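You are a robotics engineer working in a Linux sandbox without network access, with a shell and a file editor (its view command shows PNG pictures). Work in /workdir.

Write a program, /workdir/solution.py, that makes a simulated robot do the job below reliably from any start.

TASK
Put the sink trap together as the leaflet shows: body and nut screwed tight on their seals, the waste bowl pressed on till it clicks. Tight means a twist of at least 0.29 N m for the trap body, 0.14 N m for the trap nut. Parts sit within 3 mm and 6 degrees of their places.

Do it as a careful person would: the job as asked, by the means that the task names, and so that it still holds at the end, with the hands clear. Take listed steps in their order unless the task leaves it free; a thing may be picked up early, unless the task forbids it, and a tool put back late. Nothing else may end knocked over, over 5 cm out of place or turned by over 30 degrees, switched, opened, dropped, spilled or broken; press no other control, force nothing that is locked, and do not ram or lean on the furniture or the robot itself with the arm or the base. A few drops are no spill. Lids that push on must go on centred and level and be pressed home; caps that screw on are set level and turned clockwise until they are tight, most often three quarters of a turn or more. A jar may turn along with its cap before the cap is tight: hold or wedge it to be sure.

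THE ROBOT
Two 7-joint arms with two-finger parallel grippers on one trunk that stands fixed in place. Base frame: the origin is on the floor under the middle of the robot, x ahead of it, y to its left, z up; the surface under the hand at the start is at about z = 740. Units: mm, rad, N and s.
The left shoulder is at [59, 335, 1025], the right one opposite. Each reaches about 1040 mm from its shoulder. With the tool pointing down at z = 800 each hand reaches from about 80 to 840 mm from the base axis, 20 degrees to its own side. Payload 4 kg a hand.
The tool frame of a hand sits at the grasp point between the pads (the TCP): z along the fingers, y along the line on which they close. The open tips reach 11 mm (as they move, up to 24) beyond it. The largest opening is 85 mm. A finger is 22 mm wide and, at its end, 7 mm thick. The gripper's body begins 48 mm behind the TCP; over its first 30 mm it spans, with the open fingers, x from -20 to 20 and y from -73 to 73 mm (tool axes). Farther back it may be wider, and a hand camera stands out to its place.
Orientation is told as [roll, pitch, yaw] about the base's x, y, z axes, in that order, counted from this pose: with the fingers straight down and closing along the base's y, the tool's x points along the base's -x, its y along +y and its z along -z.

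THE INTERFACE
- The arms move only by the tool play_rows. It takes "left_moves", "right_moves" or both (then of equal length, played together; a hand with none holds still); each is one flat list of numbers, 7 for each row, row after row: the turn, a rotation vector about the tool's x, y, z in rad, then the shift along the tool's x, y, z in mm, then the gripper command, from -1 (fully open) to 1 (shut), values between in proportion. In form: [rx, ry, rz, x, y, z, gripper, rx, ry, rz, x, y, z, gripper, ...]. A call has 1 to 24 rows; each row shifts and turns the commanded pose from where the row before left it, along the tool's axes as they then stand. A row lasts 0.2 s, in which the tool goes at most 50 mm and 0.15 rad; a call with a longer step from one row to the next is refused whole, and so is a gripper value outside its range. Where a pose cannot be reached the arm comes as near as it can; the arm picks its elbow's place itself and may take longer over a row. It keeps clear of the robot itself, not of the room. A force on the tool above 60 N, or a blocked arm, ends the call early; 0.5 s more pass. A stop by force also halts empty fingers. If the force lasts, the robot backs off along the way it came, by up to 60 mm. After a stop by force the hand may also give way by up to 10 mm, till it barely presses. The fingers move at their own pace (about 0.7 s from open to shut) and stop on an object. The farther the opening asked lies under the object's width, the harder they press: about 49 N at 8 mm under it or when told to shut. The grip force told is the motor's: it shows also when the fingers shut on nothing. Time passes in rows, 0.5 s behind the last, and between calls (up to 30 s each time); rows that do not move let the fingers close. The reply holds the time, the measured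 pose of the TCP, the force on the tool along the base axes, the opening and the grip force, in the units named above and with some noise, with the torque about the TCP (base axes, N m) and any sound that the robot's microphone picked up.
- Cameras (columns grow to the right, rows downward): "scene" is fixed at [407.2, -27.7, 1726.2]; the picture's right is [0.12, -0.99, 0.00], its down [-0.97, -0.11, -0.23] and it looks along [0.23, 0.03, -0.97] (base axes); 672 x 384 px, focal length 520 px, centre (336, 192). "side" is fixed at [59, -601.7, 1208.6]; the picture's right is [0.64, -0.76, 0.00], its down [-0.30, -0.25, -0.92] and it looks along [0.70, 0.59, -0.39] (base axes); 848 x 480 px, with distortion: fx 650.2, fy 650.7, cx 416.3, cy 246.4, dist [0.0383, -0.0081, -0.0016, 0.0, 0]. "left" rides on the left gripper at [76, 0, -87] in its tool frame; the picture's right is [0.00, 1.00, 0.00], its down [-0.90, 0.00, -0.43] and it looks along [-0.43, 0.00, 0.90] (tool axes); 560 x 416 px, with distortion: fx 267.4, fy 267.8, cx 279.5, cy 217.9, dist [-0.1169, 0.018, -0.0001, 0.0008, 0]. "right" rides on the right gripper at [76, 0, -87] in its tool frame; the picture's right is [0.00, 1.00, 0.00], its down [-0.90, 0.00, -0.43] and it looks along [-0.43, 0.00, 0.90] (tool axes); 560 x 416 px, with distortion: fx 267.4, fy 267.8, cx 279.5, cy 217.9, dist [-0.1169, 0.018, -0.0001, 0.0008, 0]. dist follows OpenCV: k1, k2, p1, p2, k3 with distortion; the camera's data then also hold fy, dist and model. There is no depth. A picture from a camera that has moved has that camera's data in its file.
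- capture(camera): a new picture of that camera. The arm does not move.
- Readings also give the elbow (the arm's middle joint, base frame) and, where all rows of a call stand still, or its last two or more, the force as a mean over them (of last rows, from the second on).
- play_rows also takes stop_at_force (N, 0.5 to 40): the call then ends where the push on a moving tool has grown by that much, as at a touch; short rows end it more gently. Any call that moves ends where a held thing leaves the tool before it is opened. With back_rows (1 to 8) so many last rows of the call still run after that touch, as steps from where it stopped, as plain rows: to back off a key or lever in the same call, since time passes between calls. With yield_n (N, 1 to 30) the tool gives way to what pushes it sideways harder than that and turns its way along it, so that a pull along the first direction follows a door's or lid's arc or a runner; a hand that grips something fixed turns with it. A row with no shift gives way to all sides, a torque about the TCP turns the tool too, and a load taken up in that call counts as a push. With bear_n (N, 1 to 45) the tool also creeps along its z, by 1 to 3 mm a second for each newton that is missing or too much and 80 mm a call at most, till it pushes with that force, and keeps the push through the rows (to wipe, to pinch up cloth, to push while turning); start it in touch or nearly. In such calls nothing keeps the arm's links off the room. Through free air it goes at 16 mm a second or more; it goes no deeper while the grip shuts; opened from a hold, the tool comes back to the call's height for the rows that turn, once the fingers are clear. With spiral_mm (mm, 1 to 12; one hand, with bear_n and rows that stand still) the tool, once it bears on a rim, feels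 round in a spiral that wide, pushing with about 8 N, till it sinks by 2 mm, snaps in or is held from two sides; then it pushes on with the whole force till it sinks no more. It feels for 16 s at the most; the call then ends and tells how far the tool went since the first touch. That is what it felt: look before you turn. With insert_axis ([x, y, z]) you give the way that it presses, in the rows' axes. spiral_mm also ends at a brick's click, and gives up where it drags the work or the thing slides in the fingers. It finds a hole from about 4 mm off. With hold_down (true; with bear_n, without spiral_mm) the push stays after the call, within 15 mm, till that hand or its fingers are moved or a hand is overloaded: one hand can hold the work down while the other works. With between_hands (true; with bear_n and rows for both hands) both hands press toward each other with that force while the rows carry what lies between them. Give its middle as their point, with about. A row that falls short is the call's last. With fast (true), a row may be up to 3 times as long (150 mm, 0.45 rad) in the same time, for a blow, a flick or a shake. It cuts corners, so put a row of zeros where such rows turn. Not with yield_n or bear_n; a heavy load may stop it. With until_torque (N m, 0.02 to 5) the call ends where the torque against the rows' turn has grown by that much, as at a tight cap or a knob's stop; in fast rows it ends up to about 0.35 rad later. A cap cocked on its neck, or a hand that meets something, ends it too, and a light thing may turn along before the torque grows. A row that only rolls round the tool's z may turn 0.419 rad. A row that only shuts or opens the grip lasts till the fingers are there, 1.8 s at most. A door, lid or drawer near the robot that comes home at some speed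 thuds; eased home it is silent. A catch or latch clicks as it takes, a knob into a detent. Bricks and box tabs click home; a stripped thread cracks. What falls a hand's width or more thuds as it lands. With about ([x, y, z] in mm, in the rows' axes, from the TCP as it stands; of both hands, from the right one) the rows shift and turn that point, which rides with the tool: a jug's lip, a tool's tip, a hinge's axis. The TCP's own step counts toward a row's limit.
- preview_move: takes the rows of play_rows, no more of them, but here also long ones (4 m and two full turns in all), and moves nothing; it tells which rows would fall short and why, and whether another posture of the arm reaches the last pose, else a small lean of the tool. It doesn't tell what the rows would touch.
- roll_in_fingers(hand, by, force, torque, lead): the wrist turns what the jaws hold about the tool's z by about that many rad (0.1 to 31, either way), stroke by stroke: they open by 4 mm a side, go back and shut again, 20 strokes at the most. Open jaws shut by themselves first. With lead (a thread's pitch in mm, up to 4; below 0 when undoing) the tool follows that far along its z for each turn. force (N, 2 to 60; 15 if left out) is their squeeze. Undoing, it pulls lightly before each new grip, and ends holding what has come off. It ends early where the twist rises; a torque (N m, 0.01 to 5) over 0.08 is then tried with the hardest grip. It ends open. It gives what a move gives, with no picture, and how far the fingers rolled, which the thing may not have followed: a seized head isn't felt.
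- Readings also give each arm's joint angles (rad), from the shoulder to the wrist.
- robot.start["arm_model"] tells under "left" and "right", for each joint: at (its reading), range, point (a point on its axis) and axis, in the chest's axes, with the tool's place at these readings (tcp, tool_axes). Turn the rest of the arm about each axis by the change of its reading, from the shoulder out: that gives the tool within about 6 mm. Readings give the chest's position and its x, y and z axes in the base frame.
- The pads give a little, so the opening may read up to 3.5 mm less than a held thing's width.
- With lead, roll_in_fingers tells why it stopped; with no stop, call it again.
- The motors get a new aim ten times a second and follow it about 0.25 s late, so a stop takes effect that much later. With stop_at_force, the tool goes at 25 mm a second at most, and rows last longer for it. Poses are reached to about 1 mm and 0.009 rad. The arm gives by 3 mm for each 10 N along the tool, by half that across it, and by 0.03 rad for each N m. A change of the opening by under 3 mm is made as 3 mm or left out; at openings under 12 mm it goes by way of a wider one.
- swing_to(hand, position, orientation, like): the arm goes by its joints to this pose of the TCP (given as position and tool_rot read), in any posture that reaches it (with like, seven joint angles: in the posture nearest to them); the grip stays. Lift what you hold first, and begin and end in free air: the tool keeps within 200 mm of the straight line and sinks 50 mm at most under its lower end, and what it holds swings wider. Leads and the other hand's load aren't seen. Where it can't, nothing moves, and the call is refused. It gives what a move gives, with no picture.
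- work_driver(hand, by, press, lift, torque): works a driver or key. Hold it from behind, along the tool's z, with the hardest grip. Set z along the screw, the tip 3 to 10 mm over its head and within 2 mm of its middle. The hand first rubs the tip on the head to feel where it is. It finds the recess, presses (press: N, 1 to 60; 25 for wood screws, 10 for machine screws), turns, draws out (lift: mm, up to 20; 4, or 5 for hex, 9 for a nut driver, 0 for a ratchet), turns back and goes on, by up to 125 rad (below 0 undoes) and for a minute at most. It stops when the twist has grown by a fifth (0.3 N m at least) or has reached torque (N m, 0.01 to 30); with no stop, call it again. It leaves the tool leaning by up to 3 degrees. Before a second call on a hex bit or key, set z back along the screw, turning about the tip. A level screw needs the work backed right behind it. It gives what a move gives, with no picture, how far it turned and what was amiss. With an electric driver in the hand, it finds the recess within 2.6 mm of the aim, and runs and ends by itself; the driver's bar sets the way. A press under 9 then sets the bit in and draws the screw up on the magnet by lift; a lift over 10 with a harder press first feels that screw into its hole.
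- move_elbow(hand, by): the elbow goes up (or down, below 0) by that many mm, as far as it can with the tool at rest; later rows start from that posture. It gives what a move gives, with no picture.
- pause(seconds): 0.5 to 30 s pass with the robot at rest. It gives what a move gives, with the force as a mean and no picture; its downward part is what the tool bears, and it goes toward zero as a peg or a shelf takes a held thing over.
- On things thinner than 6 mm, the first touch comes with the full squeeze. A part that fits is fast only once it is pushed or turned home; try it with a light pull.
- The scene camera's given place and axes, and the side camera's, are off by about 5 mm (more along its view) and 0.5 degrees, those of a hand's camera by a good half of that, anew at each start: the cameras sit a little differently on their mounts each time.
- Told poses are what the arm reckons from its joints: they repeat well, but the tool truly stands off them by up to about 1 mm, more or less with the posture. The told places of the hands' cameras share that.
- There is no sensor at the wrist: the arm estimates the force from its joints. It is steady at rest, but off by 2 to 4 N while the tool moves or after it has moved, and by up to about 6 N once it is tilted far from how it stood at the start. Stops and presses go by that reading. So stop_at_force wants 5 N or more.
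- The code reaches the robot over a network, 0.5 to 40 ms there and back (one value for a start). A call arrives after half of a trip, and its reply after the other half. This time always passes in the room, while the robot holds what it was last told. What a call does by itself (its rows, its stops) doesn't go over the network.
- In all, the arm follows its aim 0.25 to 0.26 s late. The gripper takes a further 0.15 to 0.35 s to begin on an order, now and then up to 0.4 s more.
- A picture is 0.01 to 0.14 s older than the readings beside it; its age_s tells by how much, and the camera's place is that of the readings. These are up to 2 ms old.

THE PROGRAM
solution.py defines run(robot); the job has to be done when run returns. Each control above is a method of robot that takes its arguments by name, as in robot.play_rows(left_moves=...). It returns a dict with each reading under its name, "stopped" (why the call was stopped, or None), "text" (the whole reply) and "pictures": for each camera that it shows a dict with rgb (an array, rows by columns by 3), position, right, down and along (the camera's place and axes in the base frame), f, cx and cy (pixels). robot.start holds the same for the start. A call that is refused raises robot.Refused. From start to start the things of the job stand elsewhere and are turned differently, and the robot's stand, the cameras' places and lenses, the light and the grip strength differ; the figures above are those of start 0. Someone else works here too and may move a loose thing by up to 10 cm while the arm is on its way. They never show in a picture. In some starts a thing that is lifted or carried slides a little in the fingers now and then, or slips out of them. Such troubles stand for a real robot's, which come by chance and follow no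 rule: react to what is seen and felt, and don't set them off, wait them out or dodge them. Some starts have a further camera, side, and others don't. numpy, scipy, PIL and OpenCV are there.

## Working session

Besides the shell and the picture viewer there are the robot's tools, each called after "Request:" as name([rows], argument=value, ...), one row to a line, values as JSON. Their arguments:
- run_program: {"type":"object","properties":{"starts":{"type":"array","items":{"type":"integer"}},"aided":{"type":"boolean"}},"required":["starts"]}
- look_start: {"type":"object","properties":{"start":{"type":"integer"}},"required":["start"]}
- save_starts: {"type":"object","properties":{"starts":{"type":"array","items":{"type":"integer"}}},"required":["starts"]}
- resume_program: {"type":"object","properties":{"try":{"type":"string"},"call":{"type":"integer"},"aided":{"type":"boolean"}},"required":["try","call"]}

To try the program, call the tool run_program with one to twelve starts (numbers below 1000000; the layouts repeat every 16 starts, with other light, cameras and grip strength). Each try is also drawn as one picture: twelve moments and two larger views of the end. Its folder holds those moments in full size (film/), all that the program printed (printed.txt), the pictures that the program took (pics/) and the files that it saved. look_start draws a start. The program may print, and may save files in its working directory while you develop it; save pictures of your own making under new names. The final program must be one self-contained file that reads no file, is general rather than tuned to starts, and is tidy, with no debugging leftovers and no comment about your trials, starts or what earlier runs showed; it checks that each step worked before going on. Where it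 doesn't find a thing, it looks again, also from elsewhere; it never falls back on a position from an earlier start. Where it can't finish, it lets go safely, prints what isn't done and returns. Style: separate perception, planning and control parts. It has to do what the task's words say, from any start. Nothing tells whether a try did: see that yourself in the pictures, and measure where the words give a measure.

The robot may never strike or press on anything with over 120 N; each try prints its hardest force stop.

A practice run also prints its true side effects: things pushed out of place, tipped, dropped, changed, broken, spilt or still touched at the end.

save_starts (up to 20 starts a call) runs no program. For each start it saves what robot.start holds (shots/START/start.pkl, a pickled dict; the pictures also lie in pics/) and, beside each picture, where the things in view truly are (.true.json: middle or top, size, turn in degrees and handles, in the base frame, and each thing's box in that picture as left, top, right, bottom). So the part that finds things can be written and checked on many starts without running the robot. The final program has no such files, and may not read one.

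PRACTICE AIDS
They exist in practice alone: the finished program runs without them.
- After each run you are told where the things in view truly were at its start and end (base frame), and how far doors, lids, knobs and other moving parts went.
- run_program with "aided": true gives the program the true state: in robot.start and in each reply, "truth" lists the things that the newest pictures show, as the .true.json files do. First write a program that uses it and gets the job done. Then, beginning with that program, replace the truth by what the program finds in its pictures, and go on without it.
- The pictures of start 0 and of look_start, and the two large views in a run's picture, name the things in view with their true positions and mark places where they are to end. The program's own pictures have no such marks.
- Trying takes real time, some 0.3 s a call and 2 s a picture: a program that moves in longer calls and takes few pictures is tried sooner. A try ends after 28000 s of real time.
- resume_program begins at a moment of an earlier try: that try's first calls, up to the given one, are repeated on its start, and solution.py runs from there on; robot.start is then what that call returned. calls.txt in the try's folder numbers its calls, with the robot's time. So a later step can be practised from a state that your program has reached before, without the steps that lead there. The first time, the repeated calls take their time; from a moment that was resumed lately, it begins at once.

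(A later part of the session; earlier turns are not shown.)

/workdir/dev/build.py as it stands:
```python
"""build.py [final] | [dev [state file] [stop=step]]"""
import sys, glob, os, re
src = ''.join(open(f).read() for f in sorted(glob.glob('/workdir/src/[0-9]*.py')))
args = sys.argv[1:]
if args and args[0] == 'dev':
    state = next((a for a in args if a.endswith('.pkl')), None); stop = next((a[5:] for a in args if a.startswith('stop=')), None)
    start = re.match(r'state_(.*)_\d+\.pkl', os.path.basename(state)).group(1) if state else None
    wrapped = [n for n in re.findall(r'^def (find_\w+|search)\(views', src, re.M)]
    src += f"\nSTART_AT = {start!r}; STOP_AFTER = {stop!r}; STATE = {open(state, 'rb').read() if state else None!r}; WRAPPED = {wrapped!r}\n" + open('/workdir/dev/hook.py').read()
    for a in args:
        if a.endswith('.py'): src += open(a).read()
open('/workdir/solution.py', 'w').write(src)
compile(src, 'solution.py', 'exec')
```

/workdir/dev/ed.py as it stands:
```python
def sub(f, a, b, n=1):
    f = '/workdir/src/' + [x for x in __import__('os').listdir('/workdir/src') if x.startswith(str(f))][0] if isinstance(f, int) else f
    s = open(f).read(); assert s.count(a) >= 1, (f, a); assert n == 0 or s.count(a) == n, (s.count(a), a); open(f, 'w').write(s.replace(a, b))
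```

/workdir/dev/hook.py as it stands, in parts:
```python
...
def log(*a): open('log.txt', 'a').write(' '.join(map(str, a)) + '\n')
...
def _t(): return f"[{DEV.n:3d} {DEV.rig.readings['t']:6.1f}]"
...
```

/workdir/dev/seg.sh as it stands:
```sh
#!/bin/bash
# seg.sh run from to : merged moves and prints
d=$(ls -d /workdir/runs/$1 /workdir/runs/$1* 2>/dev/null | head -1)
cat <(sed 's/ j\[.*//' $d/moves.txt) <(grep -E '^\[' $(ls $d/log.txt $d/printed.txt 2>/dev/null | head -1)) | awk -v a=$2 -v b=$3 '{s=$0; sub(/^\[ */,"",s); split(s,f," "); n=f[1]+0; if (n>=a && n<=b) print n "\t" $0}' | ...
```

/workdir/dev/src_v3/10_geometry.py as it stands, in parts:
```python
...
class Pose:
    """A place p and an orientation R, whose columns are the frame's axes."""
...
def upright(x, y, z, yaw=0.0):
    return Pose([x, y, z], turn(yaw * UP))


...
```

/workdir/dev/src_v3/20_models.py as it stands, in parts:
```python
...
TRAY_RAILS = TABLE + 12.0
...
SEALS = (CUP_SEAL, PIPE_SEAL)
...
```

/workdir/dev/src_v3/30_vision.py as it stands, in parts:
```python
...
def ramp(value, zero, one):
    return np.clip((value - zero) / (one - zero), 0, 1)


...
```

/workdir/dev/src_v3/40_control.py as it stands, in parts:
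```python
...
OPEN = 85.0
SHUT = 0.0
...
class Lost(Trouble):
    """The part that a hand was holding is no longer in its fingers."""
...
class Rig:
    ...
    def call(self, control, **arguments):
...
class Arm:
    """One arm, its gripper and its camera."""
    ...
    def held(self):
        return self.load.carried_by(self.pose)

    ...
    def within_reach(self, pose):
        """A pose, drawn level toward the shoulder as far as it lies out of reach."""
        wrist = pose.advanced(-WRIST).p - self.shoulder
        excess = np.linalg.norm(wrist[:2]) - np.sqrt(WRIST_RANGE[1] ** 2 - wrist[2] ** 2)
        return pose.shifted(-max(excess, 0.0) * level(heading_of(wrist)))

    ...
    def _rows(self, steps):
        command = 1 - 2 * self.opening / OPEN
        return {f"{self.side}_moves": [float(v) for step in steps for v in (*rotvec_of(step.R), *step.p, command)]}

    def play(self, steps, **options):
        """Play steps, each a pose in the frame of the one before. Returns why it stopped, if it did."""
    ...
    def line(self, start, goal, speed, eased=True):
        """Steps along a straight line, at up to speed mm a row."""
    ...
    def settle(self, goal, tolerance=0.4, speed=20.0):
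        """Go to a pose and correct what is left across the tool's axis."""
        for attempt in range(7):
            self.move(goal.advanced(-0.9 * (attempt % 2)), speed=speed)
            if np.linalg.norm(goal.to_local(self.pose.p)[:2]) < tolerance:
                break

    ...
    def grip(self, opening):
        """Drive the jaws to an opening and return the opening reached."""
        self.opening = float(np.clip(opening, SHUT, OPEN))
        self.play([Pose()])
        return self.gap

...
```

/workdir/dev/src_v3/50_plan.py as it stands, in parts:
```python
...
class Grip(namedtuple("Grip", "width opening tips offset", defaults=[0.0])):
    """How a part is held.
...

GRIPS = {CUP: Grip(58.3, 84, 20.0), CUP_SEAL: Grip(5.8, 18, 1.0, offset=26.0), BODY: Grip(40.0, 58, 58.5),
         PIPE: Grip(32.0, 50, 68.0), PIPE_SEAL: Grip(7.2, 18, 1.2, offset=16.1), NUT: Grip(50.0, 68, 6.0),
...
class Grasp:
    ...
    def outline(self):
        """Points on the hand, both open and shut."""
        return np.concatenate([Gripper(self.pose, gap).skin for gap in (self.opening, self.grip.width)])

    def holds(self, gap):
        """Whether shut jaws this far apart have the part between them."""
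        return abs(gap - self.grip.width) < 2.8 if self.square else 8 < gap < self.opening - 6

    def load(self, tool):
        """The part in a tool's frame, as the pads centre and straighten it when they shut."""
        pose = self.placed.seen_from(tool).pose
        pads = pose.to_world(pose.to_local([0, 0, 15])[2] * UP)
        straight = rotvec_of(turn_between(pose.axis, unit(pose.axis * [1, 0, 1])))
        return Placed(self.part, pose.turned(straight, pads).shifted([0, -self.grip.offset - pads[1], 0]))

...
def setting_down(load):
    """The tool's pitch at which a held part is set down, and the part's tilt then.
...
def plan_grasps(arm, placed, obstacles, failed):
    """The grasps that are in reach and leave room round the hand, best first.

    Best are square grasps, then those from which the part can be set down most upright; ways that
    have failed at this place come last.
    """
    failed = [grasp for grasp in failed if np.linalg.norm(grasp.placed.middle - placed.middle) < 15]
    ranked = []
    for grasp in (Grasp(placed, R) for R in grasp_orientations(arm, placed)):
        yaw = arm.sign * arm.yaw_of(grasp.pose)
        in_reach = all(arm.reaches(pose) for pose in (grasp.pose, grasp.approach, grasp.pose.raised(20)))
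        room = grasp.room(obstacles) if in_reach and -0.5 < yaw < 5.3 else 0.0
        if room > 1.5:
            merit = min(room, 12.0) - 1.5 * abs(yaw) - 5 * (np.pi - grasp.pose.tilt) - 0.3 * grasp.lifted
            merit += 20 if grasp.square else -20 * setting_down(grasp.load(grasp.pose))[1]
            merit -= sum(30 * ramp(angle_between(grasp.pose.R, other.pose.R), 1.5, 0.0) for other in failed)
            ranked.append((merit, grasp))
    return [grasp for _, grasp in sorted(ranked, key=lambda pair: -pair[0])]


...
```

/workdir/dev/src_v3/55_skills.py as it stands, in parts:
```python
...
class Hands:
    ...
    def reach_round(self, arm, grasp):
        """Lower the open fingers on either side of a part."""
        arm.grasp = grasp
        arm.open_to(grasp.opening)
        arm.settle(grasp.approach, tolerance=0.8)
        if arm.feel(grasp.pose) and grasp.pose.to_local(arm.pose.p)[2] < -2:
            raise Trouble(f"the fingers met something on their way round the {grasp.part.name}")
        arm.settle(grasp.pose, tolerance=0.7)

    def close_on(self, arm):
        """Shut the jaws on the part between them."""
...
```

```bash
cd /workdir; dev/seg.sh 043_start16 52 135 200
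```

```text
[ 52  110.7] paus r n0 {'seconds': 0.5} [431.1, -399.3, 1000.7] [0.0, 0.006, 0.0] F[1.5, 1.0, 0.5] T0.54 g84.4  
[ 52  110.7] ===== fit_cup_seal
[ 53  112.4] play r n6  [460.9, -249.6, 1000.4] [-0.001, 0.007, -0.002] F[0.3, 0.5, 0.8] T0.33 g84.4  
[ 54  116.5] swin r n0  [419.8, -240.5, 979.9] [0.014, 1.272, -1.557] F[0.8, 1.9, 0.0] T0.36 g84.8  
[ 55  118.4] play r n7  [416.9, -113.8, 830.0] [-0.011, 1.424, -1.578] F[0.3, 1.7, 2.1] T0.15 g84.4  
[ 56  121.5] play l n12  [595.2, 140.4, 890.2] [0.002, -0.004, 0.002] F[-0.5, 0.9, 0.3] T0.26 g85.2  
[ 57  121.5]   find_near 057l 0.1s: seal 0.88 [597.7 140.8 752.6] tilt0.0 err[-0.3 -0.2  0.9] tt0
[ 59  123.0] play l n1  [595.1, 140.1, 890.4] [0.002, -0.005, 0.0] F[-0.4, 0.9, 0.2] T0.24 g18.4  
[ 60  124.1] play l n3  [597.9, 166.8, 890.1] [0.0, -0.005, 0.0] F[-1.4, 0.3, 1.5] T0.08 g18.4  
[ 61  128.2] play l n18 {saf: 10.0} [598.0, 166.9, 801.5] [-0.005, 0.0, 0.0] F[0.2, 1.4, 1.1] T0.13 g18.4  
[ 62  128.2]   find_near 062l 0.1s: seal 0.75 [598.4 141.7 752. ] tilt0.0 err[0.4 0.7 0.3] tt0
[ 63  129.1] play l n1  [598.3, 167.6, 801.6] [-0.004, 0.009, 0.002] F[0.3, 1.3, 0.6] T-0.04 g18.4  
[ 64  130.6] play l n5 {saf: 7.0} [597.9, 167.6, 777.0] [0.004, -0.002, 0.0] F[-1.3, 1.0, 1.2] T0.29 g18.4  
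[ 65  131.3] play l n1  [598.1, 167.0, 777.4] [0.002, -0.003, 0.0] F[-1.3, 0.8, 0.9] T0.16 g18.4  
[ 66  132.0] play l n1  [598.8, 168.0, 778.5] [0.002, -0.003, 0.0] F[-1.2, 1.2, 0.3] T0.09 g18.4  
[ 67  133.3] play l n1  [598.7, 167.7, 778.9] [-0.001, 0.004, 0.0] F[-0.9, 1.9, 1.1] T0.22 g0.0  
[ 67  133.3] TROUBLE the jaws did not shut on the cup seal as they should
[ 67  133.3] >>> fit cup seal: the jaws did not shut on the cup seal as they should
[ 68  134.4] play l n1  [598.6, 168.1, 779.4] [-0.001, 0.004, 0.0] F[-0.6, 3.0, 2.2] T0.16 g17.6  
[ 69  135.3] play l n2  [598.6, 167.2, 786.7] [-0.001, 0.004, 0.0] F[-1.3, 1.6, 1.6] T0.15 g18.0  
[ 70  137.3] play l n7  [597.8, 167.4, 890.1] [-0.003, 0.004, 0.0] F[-0.7, 0.9, 0.8] T0.09 g18.0  
[ 71  138.3] paus r n0 {'seconds': 0.5} [416.8, -114.2, 830.2] [-0.014, 1.421, -1.581] F[0.2, 1.5, 2.1] T0.17 g84.8  
[ 71  138.3] ===== fit_cup_seal
[ 72  139.8] play l n1  [598.1, 168.3, 889.6] [-0.001, 0.005, 0.0] F[-0.9, 1.2, 1.3] T-0.02 g85.2  
[ 73  141.1] play l n4  [578.9, 212.3, 889.6] [0.0, 0.0, -0.002] F[0.4, 1.4, 0.4] T0.0 g85.2  
[ 75  142.9] play l n6  [578.8, 71.3, 889.6] [0.004, 0.0, -0.002] F[0.8, 1.3, 0.9] T0.01 g85.2  
[ 77  144.2] play l n4  [598.2, 142.3, 890.1] [0.0, 0.0, -0.002] F[-0.3, 2.0, 0.9] T0.19 g85.2  
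[ 78  144.2]   search 074l,076l,078l 0.7s: seal 0.54 [612.7 131.8 744.1] tilt0.0 err[ 1.7 -0.2 -4.6] tt9
[ 78  144.2]   d_leaning 074l,076l,078l 0.3s: seal 0.83 [611.  131.6 748.5] tilt8.8 err[ 0.4 -0.4 -0.2] tt9
[ 80  146.5] play l n1  [598.2, 141.9, 890.0] [0.002, 0.0, -0.002] F[-0.3, 2.1, 0.9] T0.19 g18.0  
[ 81  148.8] play l n9  [604.0, 151.4, 889.5] [0.094, 0.117, 0.607] F[0.4, 0.2, -0.1] T0.13 g18.0  
[ 82  152.9] play l n18 {saf: 10.0} [604.5, 151.8, 800.7] [0.101, 0.122, 0.608] F[0.9, 2.0, 1.0] T0.26 g18.0  
[ 83  152.9]   find_near 083l 0.1s: seal 0.75 [611.2 131.8 748.4] tilt8.8 err[ 0.5 -0.2 -0.2] tt9
[ 84  153.7] play l n1  [604.6, 151.9, 800.1] [0.101, 0.121, 0.608] F[0.6, 2.0, 0.9] T0.24 g18.0  
[ 85  155.2] play l n5 {saf: 7.0} [601.0, 153.0, 778.0] [0.099, 0.121, 0.608] F[0.6, 1.7, 3.0] T0.02 g18.0  
[ 86  156.0] play l n1  [601.1, 152.9, 778.0] [0.099, 0.121, 0.608] F[-0.4, 2.0, 4.7] T0.03 g17.6  
[ 87  157.3] play l n1  [600.5, 153.1, 775.2] [0.099, 0.121, 0.608] F[0.5, 1.0, 0.5] T0.13 g2.8  
[ 87  157.3] TROUBLE the jaws did not shut on the cup seal as they should
[ 87  157.3] >>> fit cup seal: the jaws did not shut on the cup seal as they should
[ 88  158.4] play l n1  [600.5, 153.1, 775.2] [0.099, 0.121, 0.608] F[0.5, 0.9, 0.6] T0.11 g20.8  
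[ 89  159.3] play l n2  [601.8, 152.7, 783.6] [0.099, 0.121, 0.608] F[0.1, 1.5, 0.1] T0.28 g20.8  
[ 90  161.2] play l n7  [601.2, 152.1, 890.6] [0.098, 0.12, 0.606] F[0.6, 0.8, 0.9] T0.03 g20.8  
[ 91  162.2] paus r n0 {'seconds': 0.5} [417.0, -114.3, 830.1] [-0.014, 1.421, -1.583] F[0.3, 1.8, 1.5] T0.3 g84.4  
[ 91  162.2] ===== fit_cup_seal
[ 92  164.0] play l n1  [601.0, 152.4, 889.5] [0.101, 0.112, 0.602] F[-0.3, 0.7, 1.1] T0.12 g85.2  
[ 93  166.3] play l n9  [592.0, 201.6, 890.6] [-0.003, -0.005, 0.002] F[0.8, 1.9, -0.8] T0.15 g85.2  
[ 95  168.1] play l n6  [590.8, 62.0, 889.2] [0.002, 0.0, -0.004] F[1.8, 2.1, 0.8] T0.11 g85.2  
[ 97  169.4] play l n4  [611.5, 132.4, 890.7] [-0.002, -0.002, -0.002] F[-0.6, 1.5, 0.5] T0.1 g85.2  
[ 98  169.4]   search 094l,096l,098l 0.4s: seal 0.47 [608.3 125.4 742. ] tilt0.0 err[ 2.3  0.4 -8.7] tt14
[ 98  169.4]   d_leaning 094l,096l,098l 0.5s: seal 0.88 [605.6 124.9 750.9] tilt12.7 err[-0.1  0.3  0.2] tt14
[100  171.7] play l n1  [611.3, 131.5, 889.9] [0.0, -0.002, -0.002] F[-1.0, 1.7, -0.3] T0.21 g18.4  
[101  175.0] play l n14  [600.7, 125.3, 889.6] [0.105, 0.047, 1.103] F[0.0, 1.5, -0.2] T0.15 g18.4  
[102  178.3] play l n14  [590.2, 119.1, 889.5] [0.203, 0.086, 2.208] F[0.8, 1.0, -0.8] T-0.04 g18.4  
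[103  182.4] play l n18 {saf: 10.0} [591.6, 119.3, 804.7] [0.206, 0.096, 2.208] F[0.1, 1.8, 0.1] T0.12 g18.4  
[104  182.4]   find_near 104l 0.1s: seal 0.78 [606.  124.8 750.9] tilt12.7 err[0.3 0.3 0.2] tt14
[105  183.2] play l n1  [591.5, 119.4, 805.1] [0.197, 0.091, 2.208] F[-0.1, 1.9, 0.5] T0.07 g18.4  
[106  183.9] play l n1  [590.2, 119.7, 804.9] [0.197, 0.091, 2.208] F[0.8, 1.8, 0.1] T-0.02 g18.4  
[107  185.5] play l n5 {saf: 7.0} [588.5, 114.8, 780.9] [0.211, 0.087, 2.208] F[-0.3, 1.7, 1.2] T0.13 g18.4  
[108  186.2] play l n1  [588.1, 115.0, 780.8] [0.206, 0.096, 2.208] F[0.3, 1.6, 0.3] T0.09 g18.4  
[109  187.5] play l n1  [588.2, 115.0, 780.8] [0.206, 0.096, 2.208] F[0.5, 1.6, 0.4] T0.09 g5.6  
[110  188.8] play l n4  [588.0, 114.9, 798.4] [0.206, 0.096, 2.208] F[0.4, 1.4, -0.7] T0.01 g5.6  
[111  192.6] play l n16  [477.6, 56.9, 798.2] [0.073, 0.033, 0.785] F[0.4, 0.5, -0.2] T-0.09 g5.6  
[112  196.3] play l n16  [417.0, 25.4, 832.4] [0.007, 0.003, 0.007] F[-0.8, 2.0, 0.2] T-0.05 g5.6  
[114  196.3]   _and_load 113l,114r 0.3s: trap 0.72 [420.6   0.4 739.9] tilt0.0 err[ 0.6  0.4 -0.1] tt0 || seal 0.77 [416.9  -0.5 806.6] tilt1.0 err[ 0.9  0.5 -0.1] tt1
[115  197.8] play l n3  [421.0, 26.5, 823.2] [-0.007, 0.008, 0.0] F[0.5, 1.1, -0.3] T0.03 g5.6  
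[117  197.8]   _and_load 116l,117r 0.5s: trap 0.76 [420.8   0.3 739.8] tilt0.0 err[ 0.8  0.3 -0.2] tt0 || seal 0.76 [421.1   0.3 797.9] tilt0.0 err[ 1.1  0.3 -0.7] tt0
[118  199.4] play l n4 {saf: 5.0} [421.2, 26.5, 818.3] [-0.007, 0.008, 0.0] F[-0.1, 1.5, 0.8] T-0.02 g5.6  
[119  200.5] play l n1  [421.2, 26.5, 818.3] [-0.007, 0.008, 0.0] F[0.0, 1.5, 0.9] T-0.02 g18.0  
[120  201.9] play l n4  [420.9, 26.7, 842.7] [-0.007, 0.008, 0.0] F[-0.3, 1.3, 0.1] T0.18 g18.0  
[122  201.9]   and_rider 121l,122r 0.5s: trap 0.78 [420.4   0.4 739.8] tilt0.0 err[ 0.4  0.4 -0.2] tt0 || seal 0.76 [420.7   0.7 791. ] tilt3.2 err[ 0.7  0.6 -0.7] tt3
[123  203.3] play l n1  [420.9, 26.6, 842.7] [-0.007, 0.008, 0.0] F[-0.4, 1.3, 0.1] T0.17 g50.8  
[124  204.0] play l n1  [421.2, 26.9, 842.6] [-0.006, 0.009, 0.066] F[0.5, 0.8, 0.4] T0.04 g50.8  
[125  205.3] play l n4  [420.7, 0.1, 821.4] [-0.002, 0.0, 0.066] F[0.2, 1.9, 0.6] T-0.07 g50.8  
[126  207.3] play l n11 {saf: 8.0} [421.0, 0.1, 814.4] [-0.002, 0.0, 0.066] F[0.3, 0.1, 1.0] T0.13 g50.8 stopped in row 7 TOUCH
[127  209.8] play l n10 {'bear_n': 12} [422.0, -0.9, 806.6] [-0.005, -0.003, 0.066] F[-0.5, 0.8, 8.4] T0.13 g51.2  
[128  212.4] play l n10 {'bear_n': 20} [422.0, -0.6, 800.6] [-0.002, -0.007, 0.068] F[-2.0, 2.9, 20.2] T0.23 g52.8  
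[129  213.6] play l n3  [421.4, 0.4, 801.1] [-0.002, 0.0, 0.071] F[-0.4, 0.7, 1.3] T0.12 g51.2 stopped in row 3 the held thing left the tool;  
[130  214.5] play l n2  [422.0, -0.5, 806.3] [-0.005, -0.009, 0.07] F[-0.1, 0.9, 0.4] T0.09 g50.8  
[131  215.8] play l n1  [422.1, -0.5, 806.3] [-0.005, -0.009, 0.071] F[-0.2, 0.8, 0.5] T0.1 g62.8  
[132  216.9] play l n3  [422.2, -1.0, 834.8] [-0.007, -0.009, 0.072] F[0.4, 0.0, -0.2] T0.07 g62.8  
[134  216.9]   and_rider 133l,134r 1.0s: trap 0.77 [420.2  -0.1 739.9] tilt0.0 err[ 1.2 -0.1 -0.1] tt0 || seal 0.60 [421.   -0.4 776.5] tilt4.0 err[ 0.1  0.5 -0.1] tt0
[135  218.3] paus r n0 {'seconds': 0.5} [417.0, -114.2, 830.1] [-0.014, 1.421, -1.581] F[0.2, 0.8, 0.9] T0.44 g84.4  
[135  218.3] ===== fit_body
```

```bash
cd /workdir; dev/seg.sh 043_start17 56 124 200
```

```text
[ 56  123.6] play l n10  [550.4, 80.4, 889.7] [0.004, 0.003, 0.0] F[-1.1, -0.1, -0.4] T-0.12 g85.2  
[ 57  123.6]   find_near 057l 0.1s: seal 0.89 [552.   78.7 752.4] tilt0.0 err[-1.   0.7  0.8] tt0
[ 59  125.2] play l n1  [550.1, 80.3, 889.9] [0.005, 0.002, 0.0] F[-1.0, 0.0, -0.3] T-0.1 g18.3  
[ 60  126.3] play l n3  [552.4, 105.1, 890.0] [0.004, 0.0, 0.0] F[-1.2, 0.8, -0.8] T-0.02 g18.3  
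[ 61  130.4] play l n18 {saf: 10.0} [551.9, 104.8, 801.2] [-0.004, 0.003, 0.0] F[0.1, 0.8, 0.4] T0.09 g18.3  
[ 62  130.4]   find_near 062l 0.1s: seal 0.70 [552.3  78.5 752.3] tilt0.0 err[-0.7  0.5  0.6] tt0
[ 63  131.2] play l n1  [551.9, 104.9, 802.0] [-0.004, 0.003, 0.0] F[0.1, 0.8, 0.5] T0.08 g18.3  
[ 64  132.8] play l n5 {saf: 7.0} [551.7, 104.5, 777.0] [-0.002, 0.003, 0.0] F[0.0, 1.0, -0.2] T0.0 g18.3  
[ 65  133.5] play l n1  [552.9, 104.3, 778.8] [0.005, -0.007, 0.0] F[0.1, 0.5, -0.9] T-0.06 g18.3  
[ 66  134.6] play l n1  [552.7, 104.2, 777.8] [0.005, -0.007, 0.0] F[0.0, 0.7, -0.6] T-0.11 g5.6  
[ 67  135.9] play l n4  [552.4, 103.9, 790.2] [0.005, -0.007, 0.0] F[-0.7, 0.5, -1.7] T-0.16 g5.6  
[ 68  138.6] play l n14  [458.6, 49.3, 834.5] [0.0, -0.002, 0.0] F[0.8, 0.5, -0.3] T-0.02 g0.0 stopped in row 12 the held thing left the tool;  
[ 68  138.6] TROUBLE the cup seal slipped out of the fingers
[ 68  138.6] >>> fit cup seal: the cup seal slipped out of the fingers
[ 69  139.7] play l n1  [458.8, 49.5, 834.5] [0.0, -0.002, 0.0] F[0.8, 0.6, -0.3] T-0.05 g18.0  
[ 70  140.6] play l n2  [458.8, 49.2, 842.2] [0.0, -0.003, 0.0] F[0.1, 0.9, -0.8] T-0.04 g18.0  
[ 71  142.1] play l n5  [458.2, 49.0, 890.0] [0.0, -0.002, 0.0] F[0.5, 1.1, -1.0] T-0.25 g18.0  
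[ 72  143.2] paus r n0 {'seconds': 0.5} [421.6, -113.8, 830.7] [0.039, 1.421, -1.534] F[-0.8, -0.5, 0.8] T-0.28 g84.9  
[ 72  143.2] ===== fit_cup_seal
[ 73  145.1] play r n7  [419.7, -240.0, 979.9] [-0.011, 1.269, -1.585] F[-0.6, 1.7, -1.7] T-0.2 g84.9  
[ 74  148.7] swin r n0  [459.6, -249.7, 1000.8] [0.002, 0.002, 0.0] F[-0.9, 0.4, -1.5] T-0.07 g84.9  
[ 75  150.4] play r n6  [430.3, -400.9, 1000.0] [-0.003, 0.0, 0.0] F[0.3, 1.5, -2.0] T0.07 g84.9  
[ 76  151.9] play l n1  [458.2, 49.0, 890.0] [0.0, -0.002, 0.0] F[0.5, 1.0, -1.0] T-0.12 g84.9  
[ 77  153.3] play l n4  [438.1, 93.4, 890.2] [-0.002, -0.003, 0.0] F[0.6, 0.1, 0.0] T-0.21 g84.9  
[ 79  155.1] play l n6  [438.2, -47.3, 890.2] [0.002, -0.002, 0.0] F[-0.1, 0.6, -1.0] T-0.06 g84.9  
[ 81  156.4] play l n4  [457.2, 23.4, 890.8] [-0.002, -0.002, 0.0] F[0.6, 1.2, -1.2] T-0.06 g84.9  
[ 82  156.4]   search 078l,080l,082l 0.3s: seal 0.55 [479.1  36.3 751.4] tilt0.0 err[-1.9  1.3  4.8] tt14
[ 82  156.4]   d_leaning 078l,080l,082l 0.4s: seal 0.86 [481.2  36.3 746.7] tilt16.2 err[-0.4  1.2 -0.1] tt14
[ 84  158.6] play l n1  [457.6, 23.3, 889.7] [0.002, 0.005, 0.0] F[0.0, 0.4, -1.3] T-0.02 g18.3  
[ 85  160.8] play l n8  [457.8, 59.7, 890.3] [-0.092, -0.267, 0.412] F[-0.3, 2.7, -1.7] T-0.15 g18.3  
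[ 86  165.3] play l n20 {saf: 10.0} [457.6, 59.4, 791.9] [-0.092, -0.267, 0.412] F[-0.1, 1.4, -1.0] T0.1 g18.3  
[ 87  165.3]   find_near 087l 0.0s: seal 0.54 [481.4  36.1 746.6] tilt16.2 err[-0.3  1.1 -0.1] tt14
[ 88  166.1] play l n1  [458.6, 58.1, 792.2] [-0.092, -0.267, 0.412] F[-0.2, 1.7, -0.7] T0.12 g18.3  
[ 89  166.8] play l n1  [457.5, 59.6, 793.1] [-0.092, -0.267, 0.412] F[0.2, 1.7, -1.1] T-0.17 g18.3  
[ 90  168.5] play l n6 {saf: 7.0} [464.4, 59.6, 768.3] [-0.092, -0.267, 0.412] F[-0.2, 0.3, -0.5] T-0.05 g18.3  
[ 91  169.2] play l n1  [464.5, 59.7, 768.8] [-0.092, -0.267, 0.412] F[0.1, 0.3, -0.5] T-0.05 g18.3  
[ 92  170.6] play l n1  [464.5, 59.6, 768.8] [-0.092, -0.267, 0.412] F[0.0, 0.4, -0.7] T-0.06 g5.6  
[ 93  172.1] play l n5  [464.8, 59.6, 792.6] [-0.092, -0.267, 0.412] F[-0.7, 0.9, -1.8] T-0.25 g5.6  
[ 94  175.0] play l n12  [421.2, 26.6, 832.5] [0.002, -0.002, 0.004] F[0.7, 1.4, -1.1] T-0.08 g5.6  
[ 95  176.8] play r n6  [460.8, -249.9, 999.7] [-0.005, 0.002, -0.002] F[-0.1, -0.1, -1.2] T0.13 g84.9  
[ 96  180.6] swin r n0  [420.2, -240.3, 980.1] [0.011, 1.273, -1.559] F[-1.1, 0.5, -0.6] T-0.32 g84.9  
[ 97  182.5] play r n7  [421.0, -113.3, 829.0] [-0.033, 1.416, -1.604] F[1.1, -2.6, 0.5] T0.14 g84.9  
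[ 99  182.5]   _and_load 098l,099r 0.3s: trap 0.72 [422.2   1.2 739.9] tilt0.0 err[-0.8  0.2 -0.1] tt0 || seal 0.82 [420.9   0.6 807.8] tilt2.2 err[ 0.   0.6 -0.8] tt2
[100  184.2] play l n3  [422.1, 27.4, 822.8] [-0.011, -0.042, -0.003] F[0.5, 0.6, -0.7] T-0.12 g5.6  
[102  184.2]   _and_load 101l,102r 0.6s: trap 0.73 [422.2   0.9 739.9] tilt0.0 err[-0.8 -0.1 -0.1] tt0 || seal 0.80 [422.4   0.9 798.4] tilt0.1 err[-0.6  0.9 -0.3] tt1
[103  186.0] play l n4 {saf: 5.0} [421.6, 27.1, 818.6] [-0.011, -0.042, -0.002] F[0.8, 0.4, 1.7] T0.1 g5.6  
[104  187.2] play l n1  [421.5, 27.1, 818.4] [-0.012, -0.042, -0.002] F[0.5, 0.7, 2.6] T0.17 g18.0  
[105  188.5] play l n4  [420.5, 27.4, 841.8] [-0.01, -0.043, -0.002] F[0.3, 0.9, -0.3] T-0.43 g18.0  
[107  188.5]   and_rider 106l,107r 0.4s: trap 0.80 [421.6  -5.1 739.9] tilt0.0 err[-0.4  0.9 -0.1] tt0 || seal 0.74 [421.6  -5.8 775.3] tilt0.6 err[-0.4  1.2 -1.3] tt0
[108  190.1] play l n1  [420.4, 27.5, 841.4] [-0.011, -0.042, -0.001] F[0.3, 0.8, -0.5] T-0.43 g50.8  
[109  191.6] play l n5  [422.1, -4.8, 818.7] [0.005, 0.0, -0.003] F[0.9, 1.3, -0.2] T0.11 g50.8  
[110  192.4] play l n1  [422.0, -4.6, 819.4] [0.004, 0.0, -0.003] F[0.8, 1.4, -0.6] T0.01 g50.8  
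[111  193.1] play l n1  [422.0, -4.7, 819.4] [0.003, 0.0, 0.005] F[1.0, 1.3, -0.7] T0.03 g50.8  
[112  193.8] play l n1  [420.7, -5.8, 819.5] [0.003, -0.002, 0.005] F[1.0, 1.2, -0.5] T-0.06 g50.8  
[113  194.5] play l n1  [422.3, -4.9, 818.6] [-0.005, 0.0, -0.004] F[0.3, 1.5, -0.4] T-0.02 g50.8  
[114  195.2] play l n1  [421.2, -4.5, 819.8] [-0.005, 0.0, -0.004] F[0.5, 0.9, -0.3] T-0.09 g50.8  
[115  196.0] play l n1  [420.9, -5.5, 818.4] [0.004, -0.002, 0.005] F[0.5, 0.8, -1.0] T-0.16 g50.8  
[116  198.3] play l n9 {saf: 8.0} [421.7, -5.5, 801.5] [0.002, -0.002, 0.005] F[1.1, 1.0, -0.1] T0.02 g51.1  
[117  200.8] play l n10 {'bear_n': 12} [421.8, -5.8, 801.2] [0.004, -0.003, 0.005] F[-1.0, 2.2, 10.8] T-0.07 g51.5  
[118  201.9] play l n3  [421.8, -5.4, 803.5] [0.004, -0.002, 0.005] F[1.4, 1.0, -1.1] T-0.01 g50.8  
[119  202.8] play l n2  [421.6, -5.6, 808.0] [0.004, -0.002, 0.005] F[1.0, 1.3, -1.0] T-0.22 g50.8  
[120  203.9] play l n1  [421.7, -5.6, 808.1] [0.004, -0.002, 0.005] F[1.0, 1.5, -0.8] T-0.23 g62.9  
[121  205.1] play l n3  [421.6, -5.2, 833.7] [0.004, -0.002, 0.005] F[0.2, 1.8, -0.6] T-0.13 g62.9  
[123  205.1]   and_rider 122l,123r 0.3s: trap 0.80 [421.4  -4.8 739.9] tilt0.0 err[-0.6  1.2 -0.1] tt0 || seal 0.68 [421.4  -5.4 776.3] tilt3.2 err[-0.6  1.5 -0.3] tt0
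[124  206.4] paus r n0 {'seconds': 0.5} [421.0, -113.4, 829.1] [-0.033, 1.417, -1.604] F[1.0, -2.2, 0.8] T0.14 g84.9  
[124  206.4] ===== fit_body
```

```bash
cd /workdir; for s in 16 17 18 19 20 21 23 24 25 29 30 31; do echo "== $s"; awk '/g1[78]\.[0-9]/ && /stop_at_force.: 7/ {p=1} p{print; n++} p && !/g1[78]\.[0-9]/ {p=0}' runs/043_start$s/moves.txt | sed 's/ j\[.*//; s/{.stop_at_force.: 7.0}/FEEL/; s/play l n[0-9]* *//' | cut -c1-110; done | grep -v "^$" | awk '{print}' | cut -c1-120 | head -120
```

```text
== 16
[ 64  130.6] FEEL [597.9, 167.6, 777.0] [0.004, -0.002, 0.0] F[-1.3, 1.0, 1.2] T0.29 g18.4  
[ 65  131.3] [598.1, 167.0, 777.4] [0.002, -0.003, 0.0] F[-1.3, 0.8, 0.9] T0.16 g18.4  
[ 66  132.0] [598.8, 168.0, 778.5] [0.002, -0.003, 0.0] F[-1.2, 1.2, 0.3] T0.09 g18.4  
[ 67  133.3] [598.7, 167.7, 778.9] [-0.001, 0.004, 0.0] F[-0.9, 1.9, 1.1] T0.22 g0.0  
[ 85  155.2] FEEL [601.0, 153.0, 778.0] [0.099, 0.121, 0.608] F[0.6, 1.7, 3.0] T0.02 g18.0  
[ 86  156.0] [601.1, 152.9, 778.0] [0.099, 0.121, 0.608] F[-0.4, 2.0, 4.7] T0.03 g17.6  
[ 87  157.3] [600.5, 153.1, 775.2] [0.099, 0.121, 0.608] F[0.5, 1.0, 0.5] T0.13 g2.8  
[107  185.5] FEEL [588.5, 114.8, 780.9] [0.211, 0.087, 2.208] F[-0.3, 1.7, 1.2] T0.13 g18.4  
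[108  186.2] [588.1, 115.0, 780.8] [0.206, 0.096, 2.208] F[0.3, 1.6, 0.3] T0.09 g18.4  
[109  187.5] [588.2, 115.0, 780.8] [0.206, 0.096, 2.208] F[0.5, 1.6, 0.4] T0.09 g5.6  
[324  501.7] FEEL [594.9, 233.5, 777.0] [-0.002, 0.001, -0.003] F[0.2, 0.4, 1.3] T-0.01 g17.6  
[325  502.4] [595.2, 233.6, 777.5] [-0.002, 0.0, -0.003] F[0.1, 0.4, 1.3] T-0.02 g17.6  
[326  503.3] [594.7, 232.4, 778.6] [-0.002, 0.0, 0.004] F[-0.1, 0.3, 0.7] T0.02 g17.6  
[327  504.0] [595.8, 232.6, 777.5] [-0.002, 0.0, 0.005] F[-0.3, 0.1, 0.0] T-0.04 g17.6  
[328  505.3] [595.8, 232.4, 777.6] [0.007, -0.004, 0.005] F[0.0, 0.5, 0.3] T0.09 g7.2  
== 17
[ 64  132.8] FEEL [551.7, 104.5, 777.0] [-0.002, 0.003, 0.0] F[0.0, 1.0, -0.2] T0.0 g18.3  
[ 65  133.5] [552.9, 104.3, 778.8] [0.005, -0.007, 0.0] F[0.1, 0.5, -0.9] T-0.06 g18.3  
[ 66  134.6] [552.7, 104.2, 777.8] [0.005, -0.007, 0.0] F[0.0, 0.7, -0.6] T-0.11 g5.6  
[ 90  168.5] FEEL [464.4, 59.6, 768.3] [-0.092, -0.267, 0.412] F[-0.2, 0.3, -0.5] T-0.05 g18.3  
[ 91  169.2] [464.5, 59.7, 768.8] [-0.092, -0.267, 0.412] F[0.1, 0.3, -0.5] T-0.05 g18.3  
[ 92  170.6] [464.5, 59.6, 768.8] [-0.092, -0.267, 0.412] F[0.0, 0.4, -0.7] T-0.06 g5.6  
[308  488.5] FEEL [545.7, 189.5, 778.2] [-0.002, -0.002, 0.003] F[-0.2, 0.9, 0.6] T0.03 g17.7  
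[309  489.2] [545.9, 189.6, 778.3] [-0.002, -0.002, 0.003] F[-0.1, 0.9, 0.5] T0.04 g17.7  
[310  490.5] [545.9, 189.6, 778.4] [-0.002, -0.002, -0.005] F[-0.2, 1.5, 0.6] T0.01 g7.1  
== 18
[ 64  131.3] FEEL [577.4, 192.2, 777.1] [-0.002, 0.002, 0.0] F[-1.2, 0.0, 0.4] T0.13 g18.1  
[ 65  132.0] [578.2, 192.4, 778.3] [0.007, 0.0, 0.0] F[-1.2, 0.9, -0.1] T0.03 g18.1  
[ 66  133.1] [578.3, 192.7, 778.3] [0.007, 0.0, 0.0] F[-1.0, 0.8, 0.1] T0.03 g5.5  
[261  414.8] FEEL [604.4, 274.9, 778.0] [-0.003, 0.002, 0.0] F[-0.1, -0.6, 0.9] T-0.01 g18.5  
[262  415.5] [604.3, 275.0, 778.2] [-0.003, 0.002, 0.0] F[0.0, -0.6, 0.9] T-0.03 g18.5  
[263  416.6] [604.0, 274.6, 778.3] [0.002, -0.004, 0.002] F[0.0, -0.7, 1.1] T-0.06 g7.0  
== 19
[ 65  134.4] FEEL [587.7, 252.6, 777.7] [-0.002, 0.001, 0.0] F[0.6, 1.3, -0.6] T-0.03 g18.1  
[ 66  135.1] [587.9, 252.6, 777.7] [-0.002, 0.001, 0.0] F[0.2, 0.6, -0.7] T-0.03 g18.1  
[ 67  136.2] [587.9, 252.5, 777.7] [0.007, 0.0, 0.0] F[1.1, 0.2, -1.6] T-0.01 g5.7  
[286  457.1] FEEL [587.7, 339.4, 777.4] [-0.002, -0.005, 0.0] F[0.2, 1.2, -0.9] T0.11 g17.6  
[287  457.8] [587.6, 339.4, 777.3] [-0.002, -0.005, 0.0] F[0.2, 1.1, -0.9] T0.1 g17.6  
[288  459.1] [587.6, 339.4, 777.3] [-0.002, -0.005, 0.0] F[0.1, 1.0, -0.8] T0.11 g7.3  
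== 20
[ 64  132.2] FEEL [618.5, 229.8, 777.3] [-0.002, 0.0, -0.002] F[0.3, 0.8, -1.5] T0.19 g18.0  
[ 65  132.9] [618.6, 230.0, 777.7] [-0.002, 0.0, 0.0] F[0.4, 0.7, -1.5] T0.18 g18.0  
[ 66  134.2] [618.7, 230.0, 777.7] [-0.002, 0.0, 0.0] F[0.3, 0.7, -1.5] T0.18 g5.5  
[282  449.3] FEEL [597.3, 313.7, 777.7] [0.002, 0.002, -0.002] F[-1.0, 1.9, 0.4] T0.12 g18.5  
[283  450.0] [597.3, 313.8, 777.8] [0.002, 0.0, -0.002] F[-1.0, 1.9, 0.4] T0.12 g18.5  
[284  451.3] [597.3, 313.9, 777.9] [-0.007, -0.001, 0.0] F[-0.3, 1.7, -0.2] T0.09 g6.7  
== 21
[ 88  175.1] FEEL [599.2, 192.7, 777.4] [0.002, 0.0, -0.004] F[0.4, -0.6, 0.2] T-0.08 g18.4  
[ 89  175.9] [599.4, 193.1, 777.8] [0.002, 0.0, -0.002] F[0.5, -0.6, 0.2] T-0.11 g18.4  
[ 90  177.2] [599.4, 193.2, 777.9] [-0.007, -0.004, -0.002] F[-0.5, 0.5, 0.4] T0.03 g5.5  
[316  527.2] FEEL [592.2, 278.9, 777.2] [-0.003, 0.0, 0.002] F[-0.1, -0.2, -0.1] T-0.03 g17.6  
[317  527.9] [592.3, 279.0, 777.6] [-0.003, 0.0, 0.002] F[0.0, -0.1, -0.1] T-0.02 g17.6  
[318  529.1] [592.4, 278.9, 777.7] [0.005, 0.004, 0.001] F[0.5, 0.2, 0.1] T0.03 g6.8  
== 23
[ 64  133.9] FEEL [598.3, 199.5, 777.5] [-0.002, -0.001, 0.0] F[0.2, 0.4, -2.3] T0.0 g18.0  
[ 65  134.6] [598.3, 199.5, 777.8] [-0.002, -0.001, 0.0] F[0.3, 0.4, -2.2] T0.0 g18.0  
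[ 66  136.0] [598.4, 199.6, 777.9] [-0.002, -0.001, 0.0] F[0.2, 0.6, -2.0] T0.0 g5.6  
[290  481.7] FEEL [622.4, 282.1, 777.8] [0.002, -0.002, -0.004] F[0.5, -1.0, -2.1] T-0.05 g18.4  
[291  482.4] [622.4, 282.1, 777.9] [0.0, -0.002, -0.004] F[0.5, -0.9, -2.3] T-0.05 g18.4  
[292  483.6] [622.4, 282.1, 777.9] [0.002, -0.002, -0.004] F[0.5, -0.9, -2.3] T-0.05 g6.8  
== 24
[ 64  130.9] FEEL [571.4, 215.1, 777.6] [-0.002, 0.005, 0.002] F[-0.3, -0.6, 1.6] T0.05 g18.0  
[ 65  131.7] [571.4, 214.9, 777.9] [-0.002, 0.004, 0.002] F[-0.3, -0.6, 1.6] T0.05 g18.0  
[ 66  133.0] [571.8, 214.9, 778.0] [-0.009, -0.002, 0.002] F[2.2, 0.7, 2.6] T-0.04 g5.5  
[290  450.3] FEEL [603.4, 295.3, 778.1] [0.002, 0.001, 0.0] F[0.2, 0.7, 1.0] T0.09 g17.6  
[291  451.1] [603.5, 295.5, 778.2] [0.002, 0.001, 0.0] F[0.2, 0.8, 1.0] T0.1 g17.6  
[292  452.4] [602.8, 296.2, 777.8] [-0.005, -0.003, 0.0] F[2.0, 0.1, 0.7] T-0.03 g7.3  
== 25
[ 64  133.9] FEEL [547.5, 292.7, 777.2] [-0.005, -0.003, 0.0] F[-0.6, -1.2, 0.5] T-0.06 g18.3  
[ 65  134.6] [547.5, 292.7, 777.5] [-0.005, -0.003, 0.0] F[-0.6, -1.2, 0.5] T-0.06 g18.3  
[ 66  135.9] [547.1, 292.7, 778.1] [0.0, 0.0, 0.002] F[-1.1, -0.3, 1.9] T-0.01 g5.3  
[277  446.1] FEEL [526.0, 376.6, 777.3] [-0.005, -0.002, -0.002] F[-1.5, 0.0, -0.2] T0.11 g18.3  
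[278  446.8] [526.2, 376.9, 777.7] [-0.005, -0.004, 0.0] F[-1.6, 0.0, -0.2] T0.12 g18.3  
[279  448.1] [526.1, 377.1, 777.6] [-0.002, 0.0, 0.0] F[-0.6, 0.4, 1.2] T0.01 g6.8  
== 29
[ 64  135.6] FEEL [585.0, 209.4, 777.3] [-0.005, 0.0, 0.002] F[-0.3, 0.4, -0.4] T-0.1 g18.0  
[ 65  136.3] [585.1, 209.5, 777.9] [-0.005, 0.0, 0.002] F[-0.2, 0.4, -0.4] T-0.1 g18.0  
[ 66  137.7] [585.1, 209.5, 778.0] [-0.005, 0.0, -0.007] F[-0.3, 0.0, -0.2] T-0.1 g5.6  
[296  485.0] FEEL [579.7, 295.6, 777.0] [0.0, 0.002, 0.0] F[-1.2, 2.4, 0.2] T-0.13 g18.4  
[297  485.7] [579.4, 296.3, 778.3] [0.0, -0.007, -0.002] F[-0.9, 1.8, -0.9] T-0.12 g18.4  
[298  487.1] [579.4, 296.8, 778.4] [0.0, -0.007, 0.0] F[-0.8, 2.0, -0.9] T-0.11 g7.2  
== 30
[ 73  172.8] FEEL [638.2, 298.8, 776.9] [0.002, -0.005, 0.0] F[-0.2, 0.0, 0.2] T-0.03 g18.1  
[ 74  173.6] [638.5, 298.7, 777.4] [0.002, -0.005, -0.002] F[-0.2, 0.0, 0.3] T-0.03 g18.1  
[ 75  174.9] [638.4, 298.8, 777.4] [-0.007, -0.007, -0.002] F[-0.7, 0.0, -0.9] T-0.13 g5.7  
[306  525.4] FEEL [662.9, 381.2, 777.7] [0.005, -0.005, 0.0] F[0.8, -1.3, 0.9] T0.03 g18.5  
[307  526.2] [662.6, 381.7, 777.7] [0.007, -0.005, 0.0] F[1.1, -1.5, 0.5] T0.04 g18.5  
[308  527.3] [662.5, 382.2, 777.9] [-0.001, -0.006, 0.0] F[1.2, -0.3, 0.7] T-0.08 g6.7  
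== 31
[ 65  133.6] FEEL [538.2, 118.1, 777.8] [0.0, 0.0, 0.004] F[0.8, 0.4, 0.6] T-0.06 g18.0  
[ 66  134.3] [538.4, 118.6, 777.8] [0.002, 0.0, -0.005] F[1.2, 0.5, 0.9] T0.02 g18.0  
[ 67  135.6] [538.2, 118.7, 777.8] [0.002, 0.0, -0.005] F[1.2, 0.5, 0.9] T0.01 g5.5  
[276  437.6] FEEL [569.3, 199.4, 777.4] [-0.002, 0.0, 0.002] F[1.5, 0.0, 0.9] T0.09 g17.7  
[277  438.3] [569.5, 199.6, 777.9] [-0.002, -0.002, 0.002] F[1.4, 0.0, 0.9] T0.09 g17.7  
[278  439.6] [569.5, 199.5, 777.9] [0.003, 0.005, 0.002] F[0.7, 0.0, 1.6] T0.0 g7.2  
```

```bash
cd /workdir; cat dev/ed.py; python3 - <<'E'
exec(open('dev/ed.py').read())
sub(55, """        arm.settle(grasp.pose, tolerance=0.7)

    def close_on""", """        if grasp.part not in SEALS:
            arm.settle(grasp.pose, tolerance=0.7)

    def close_on""")
sub(50, "CUP_SEAL: Grip(5.8, 18, 1.0, offset=26.0)", "CUP_SEAL: Grip(5.8, 18, 0.8, offset=26.0)")
sub(50, """            merit += 20 if grasp.square else -20 * setting_down(grasp.load(grasp.pose))[1]
""", """            merit += 20 if grasp.square else -20 * setting_down(grasp.load(grasp.pose))[1]
            merit += 15 * ramp(grasp.outline()[:, 2].min(), TRAY_RAILS - 4, TRAY_RAILS) * (placed.part in SEALS)
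""")
sub(50, """    Best are square grasps, then those from which the part can be set down most upright; ways that
    have failed at this place come last.""", """    Best are square grasps, then those from which the part can be set down most upright. A leaning seal
    is best taken on its high side, clear of what it leans on. Ways that have failed at this place come last.""")
E
cat > dev/x_drop.py <<'E'

# dev only: let carried parts go at random moments, to exercise the recovery
class INJ:
    rng = None; done = {}; P = 0.6
_move0 = Arm.move
def _move(self, *goals, speed=45.0):
    if INJ.rng is None: INJ.rng = np.random.default_rng(int(abs(self.rig.robot.start['left_position'][0]) * 1000 + time.time()) % 10 ** 9)
    if self.load and speed == 35.0:
        name = self.load.part.name; n = INJ.done.get(name, 0); INJ.done[name] = n + 1
        if INJ.rng.random() < (INJ.P if n == 0 else 0.1):
            goals = [self.within_reach(goal) for goal in goals]
            steps = [step for a, b in zip((self.aim, *goals), goals) for step in self.line(a, b, speed)]
            k = int(len(steps) * INJ.rng.random() ** 0.6); first = steps[:max(k - 2, 0)]; rest = (steps[max(k - 2, 0):] + [Pose()] * 3)[:3]
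            while len(first) > 15: self.play(first[:15]); first = first[15:]
            shut = self._rows(first)[f'{self.side}_moves']; self.opening = min(self.gap + 6, OPEN)
            rows = shut + self._rows(rest)[f'{self.side}_moves']
            self.rig.call('play_rows', **{f'{self.side}_moves': rows}); self.aim = self.pose
            self.grip(SHUT); log(_t(), 'INJECT drop', name, f'{k}/{len(steps)}', self.held.middle, 'bottom', round(self.held.bottom), 'gap', self.gap)
            if self.grasp.holds(self.gap): return _move0(self, *goals[-1:], speed=speed)
            raise Lost(f"the {name} was let go")
    return _move0(self, *goals, speed=speed)
Arm.move = _move
E
python3 dev/build.py dev dev/x_drop.py
```

```text
def sub(f, a, b, n=1):
    f = '/workdir/src/' + [x for x in __import__('os').listdir('/workdir/src') if x.startswith(str(f))][0] if isinstance(f, int) else f
    s = open(f).read(); assert s.count(a) >= 1, (f, a); assert n == 0 or s.count(a) == n, (s.count(a), a); open(f, 'w').write(s.replace(a, b))
```

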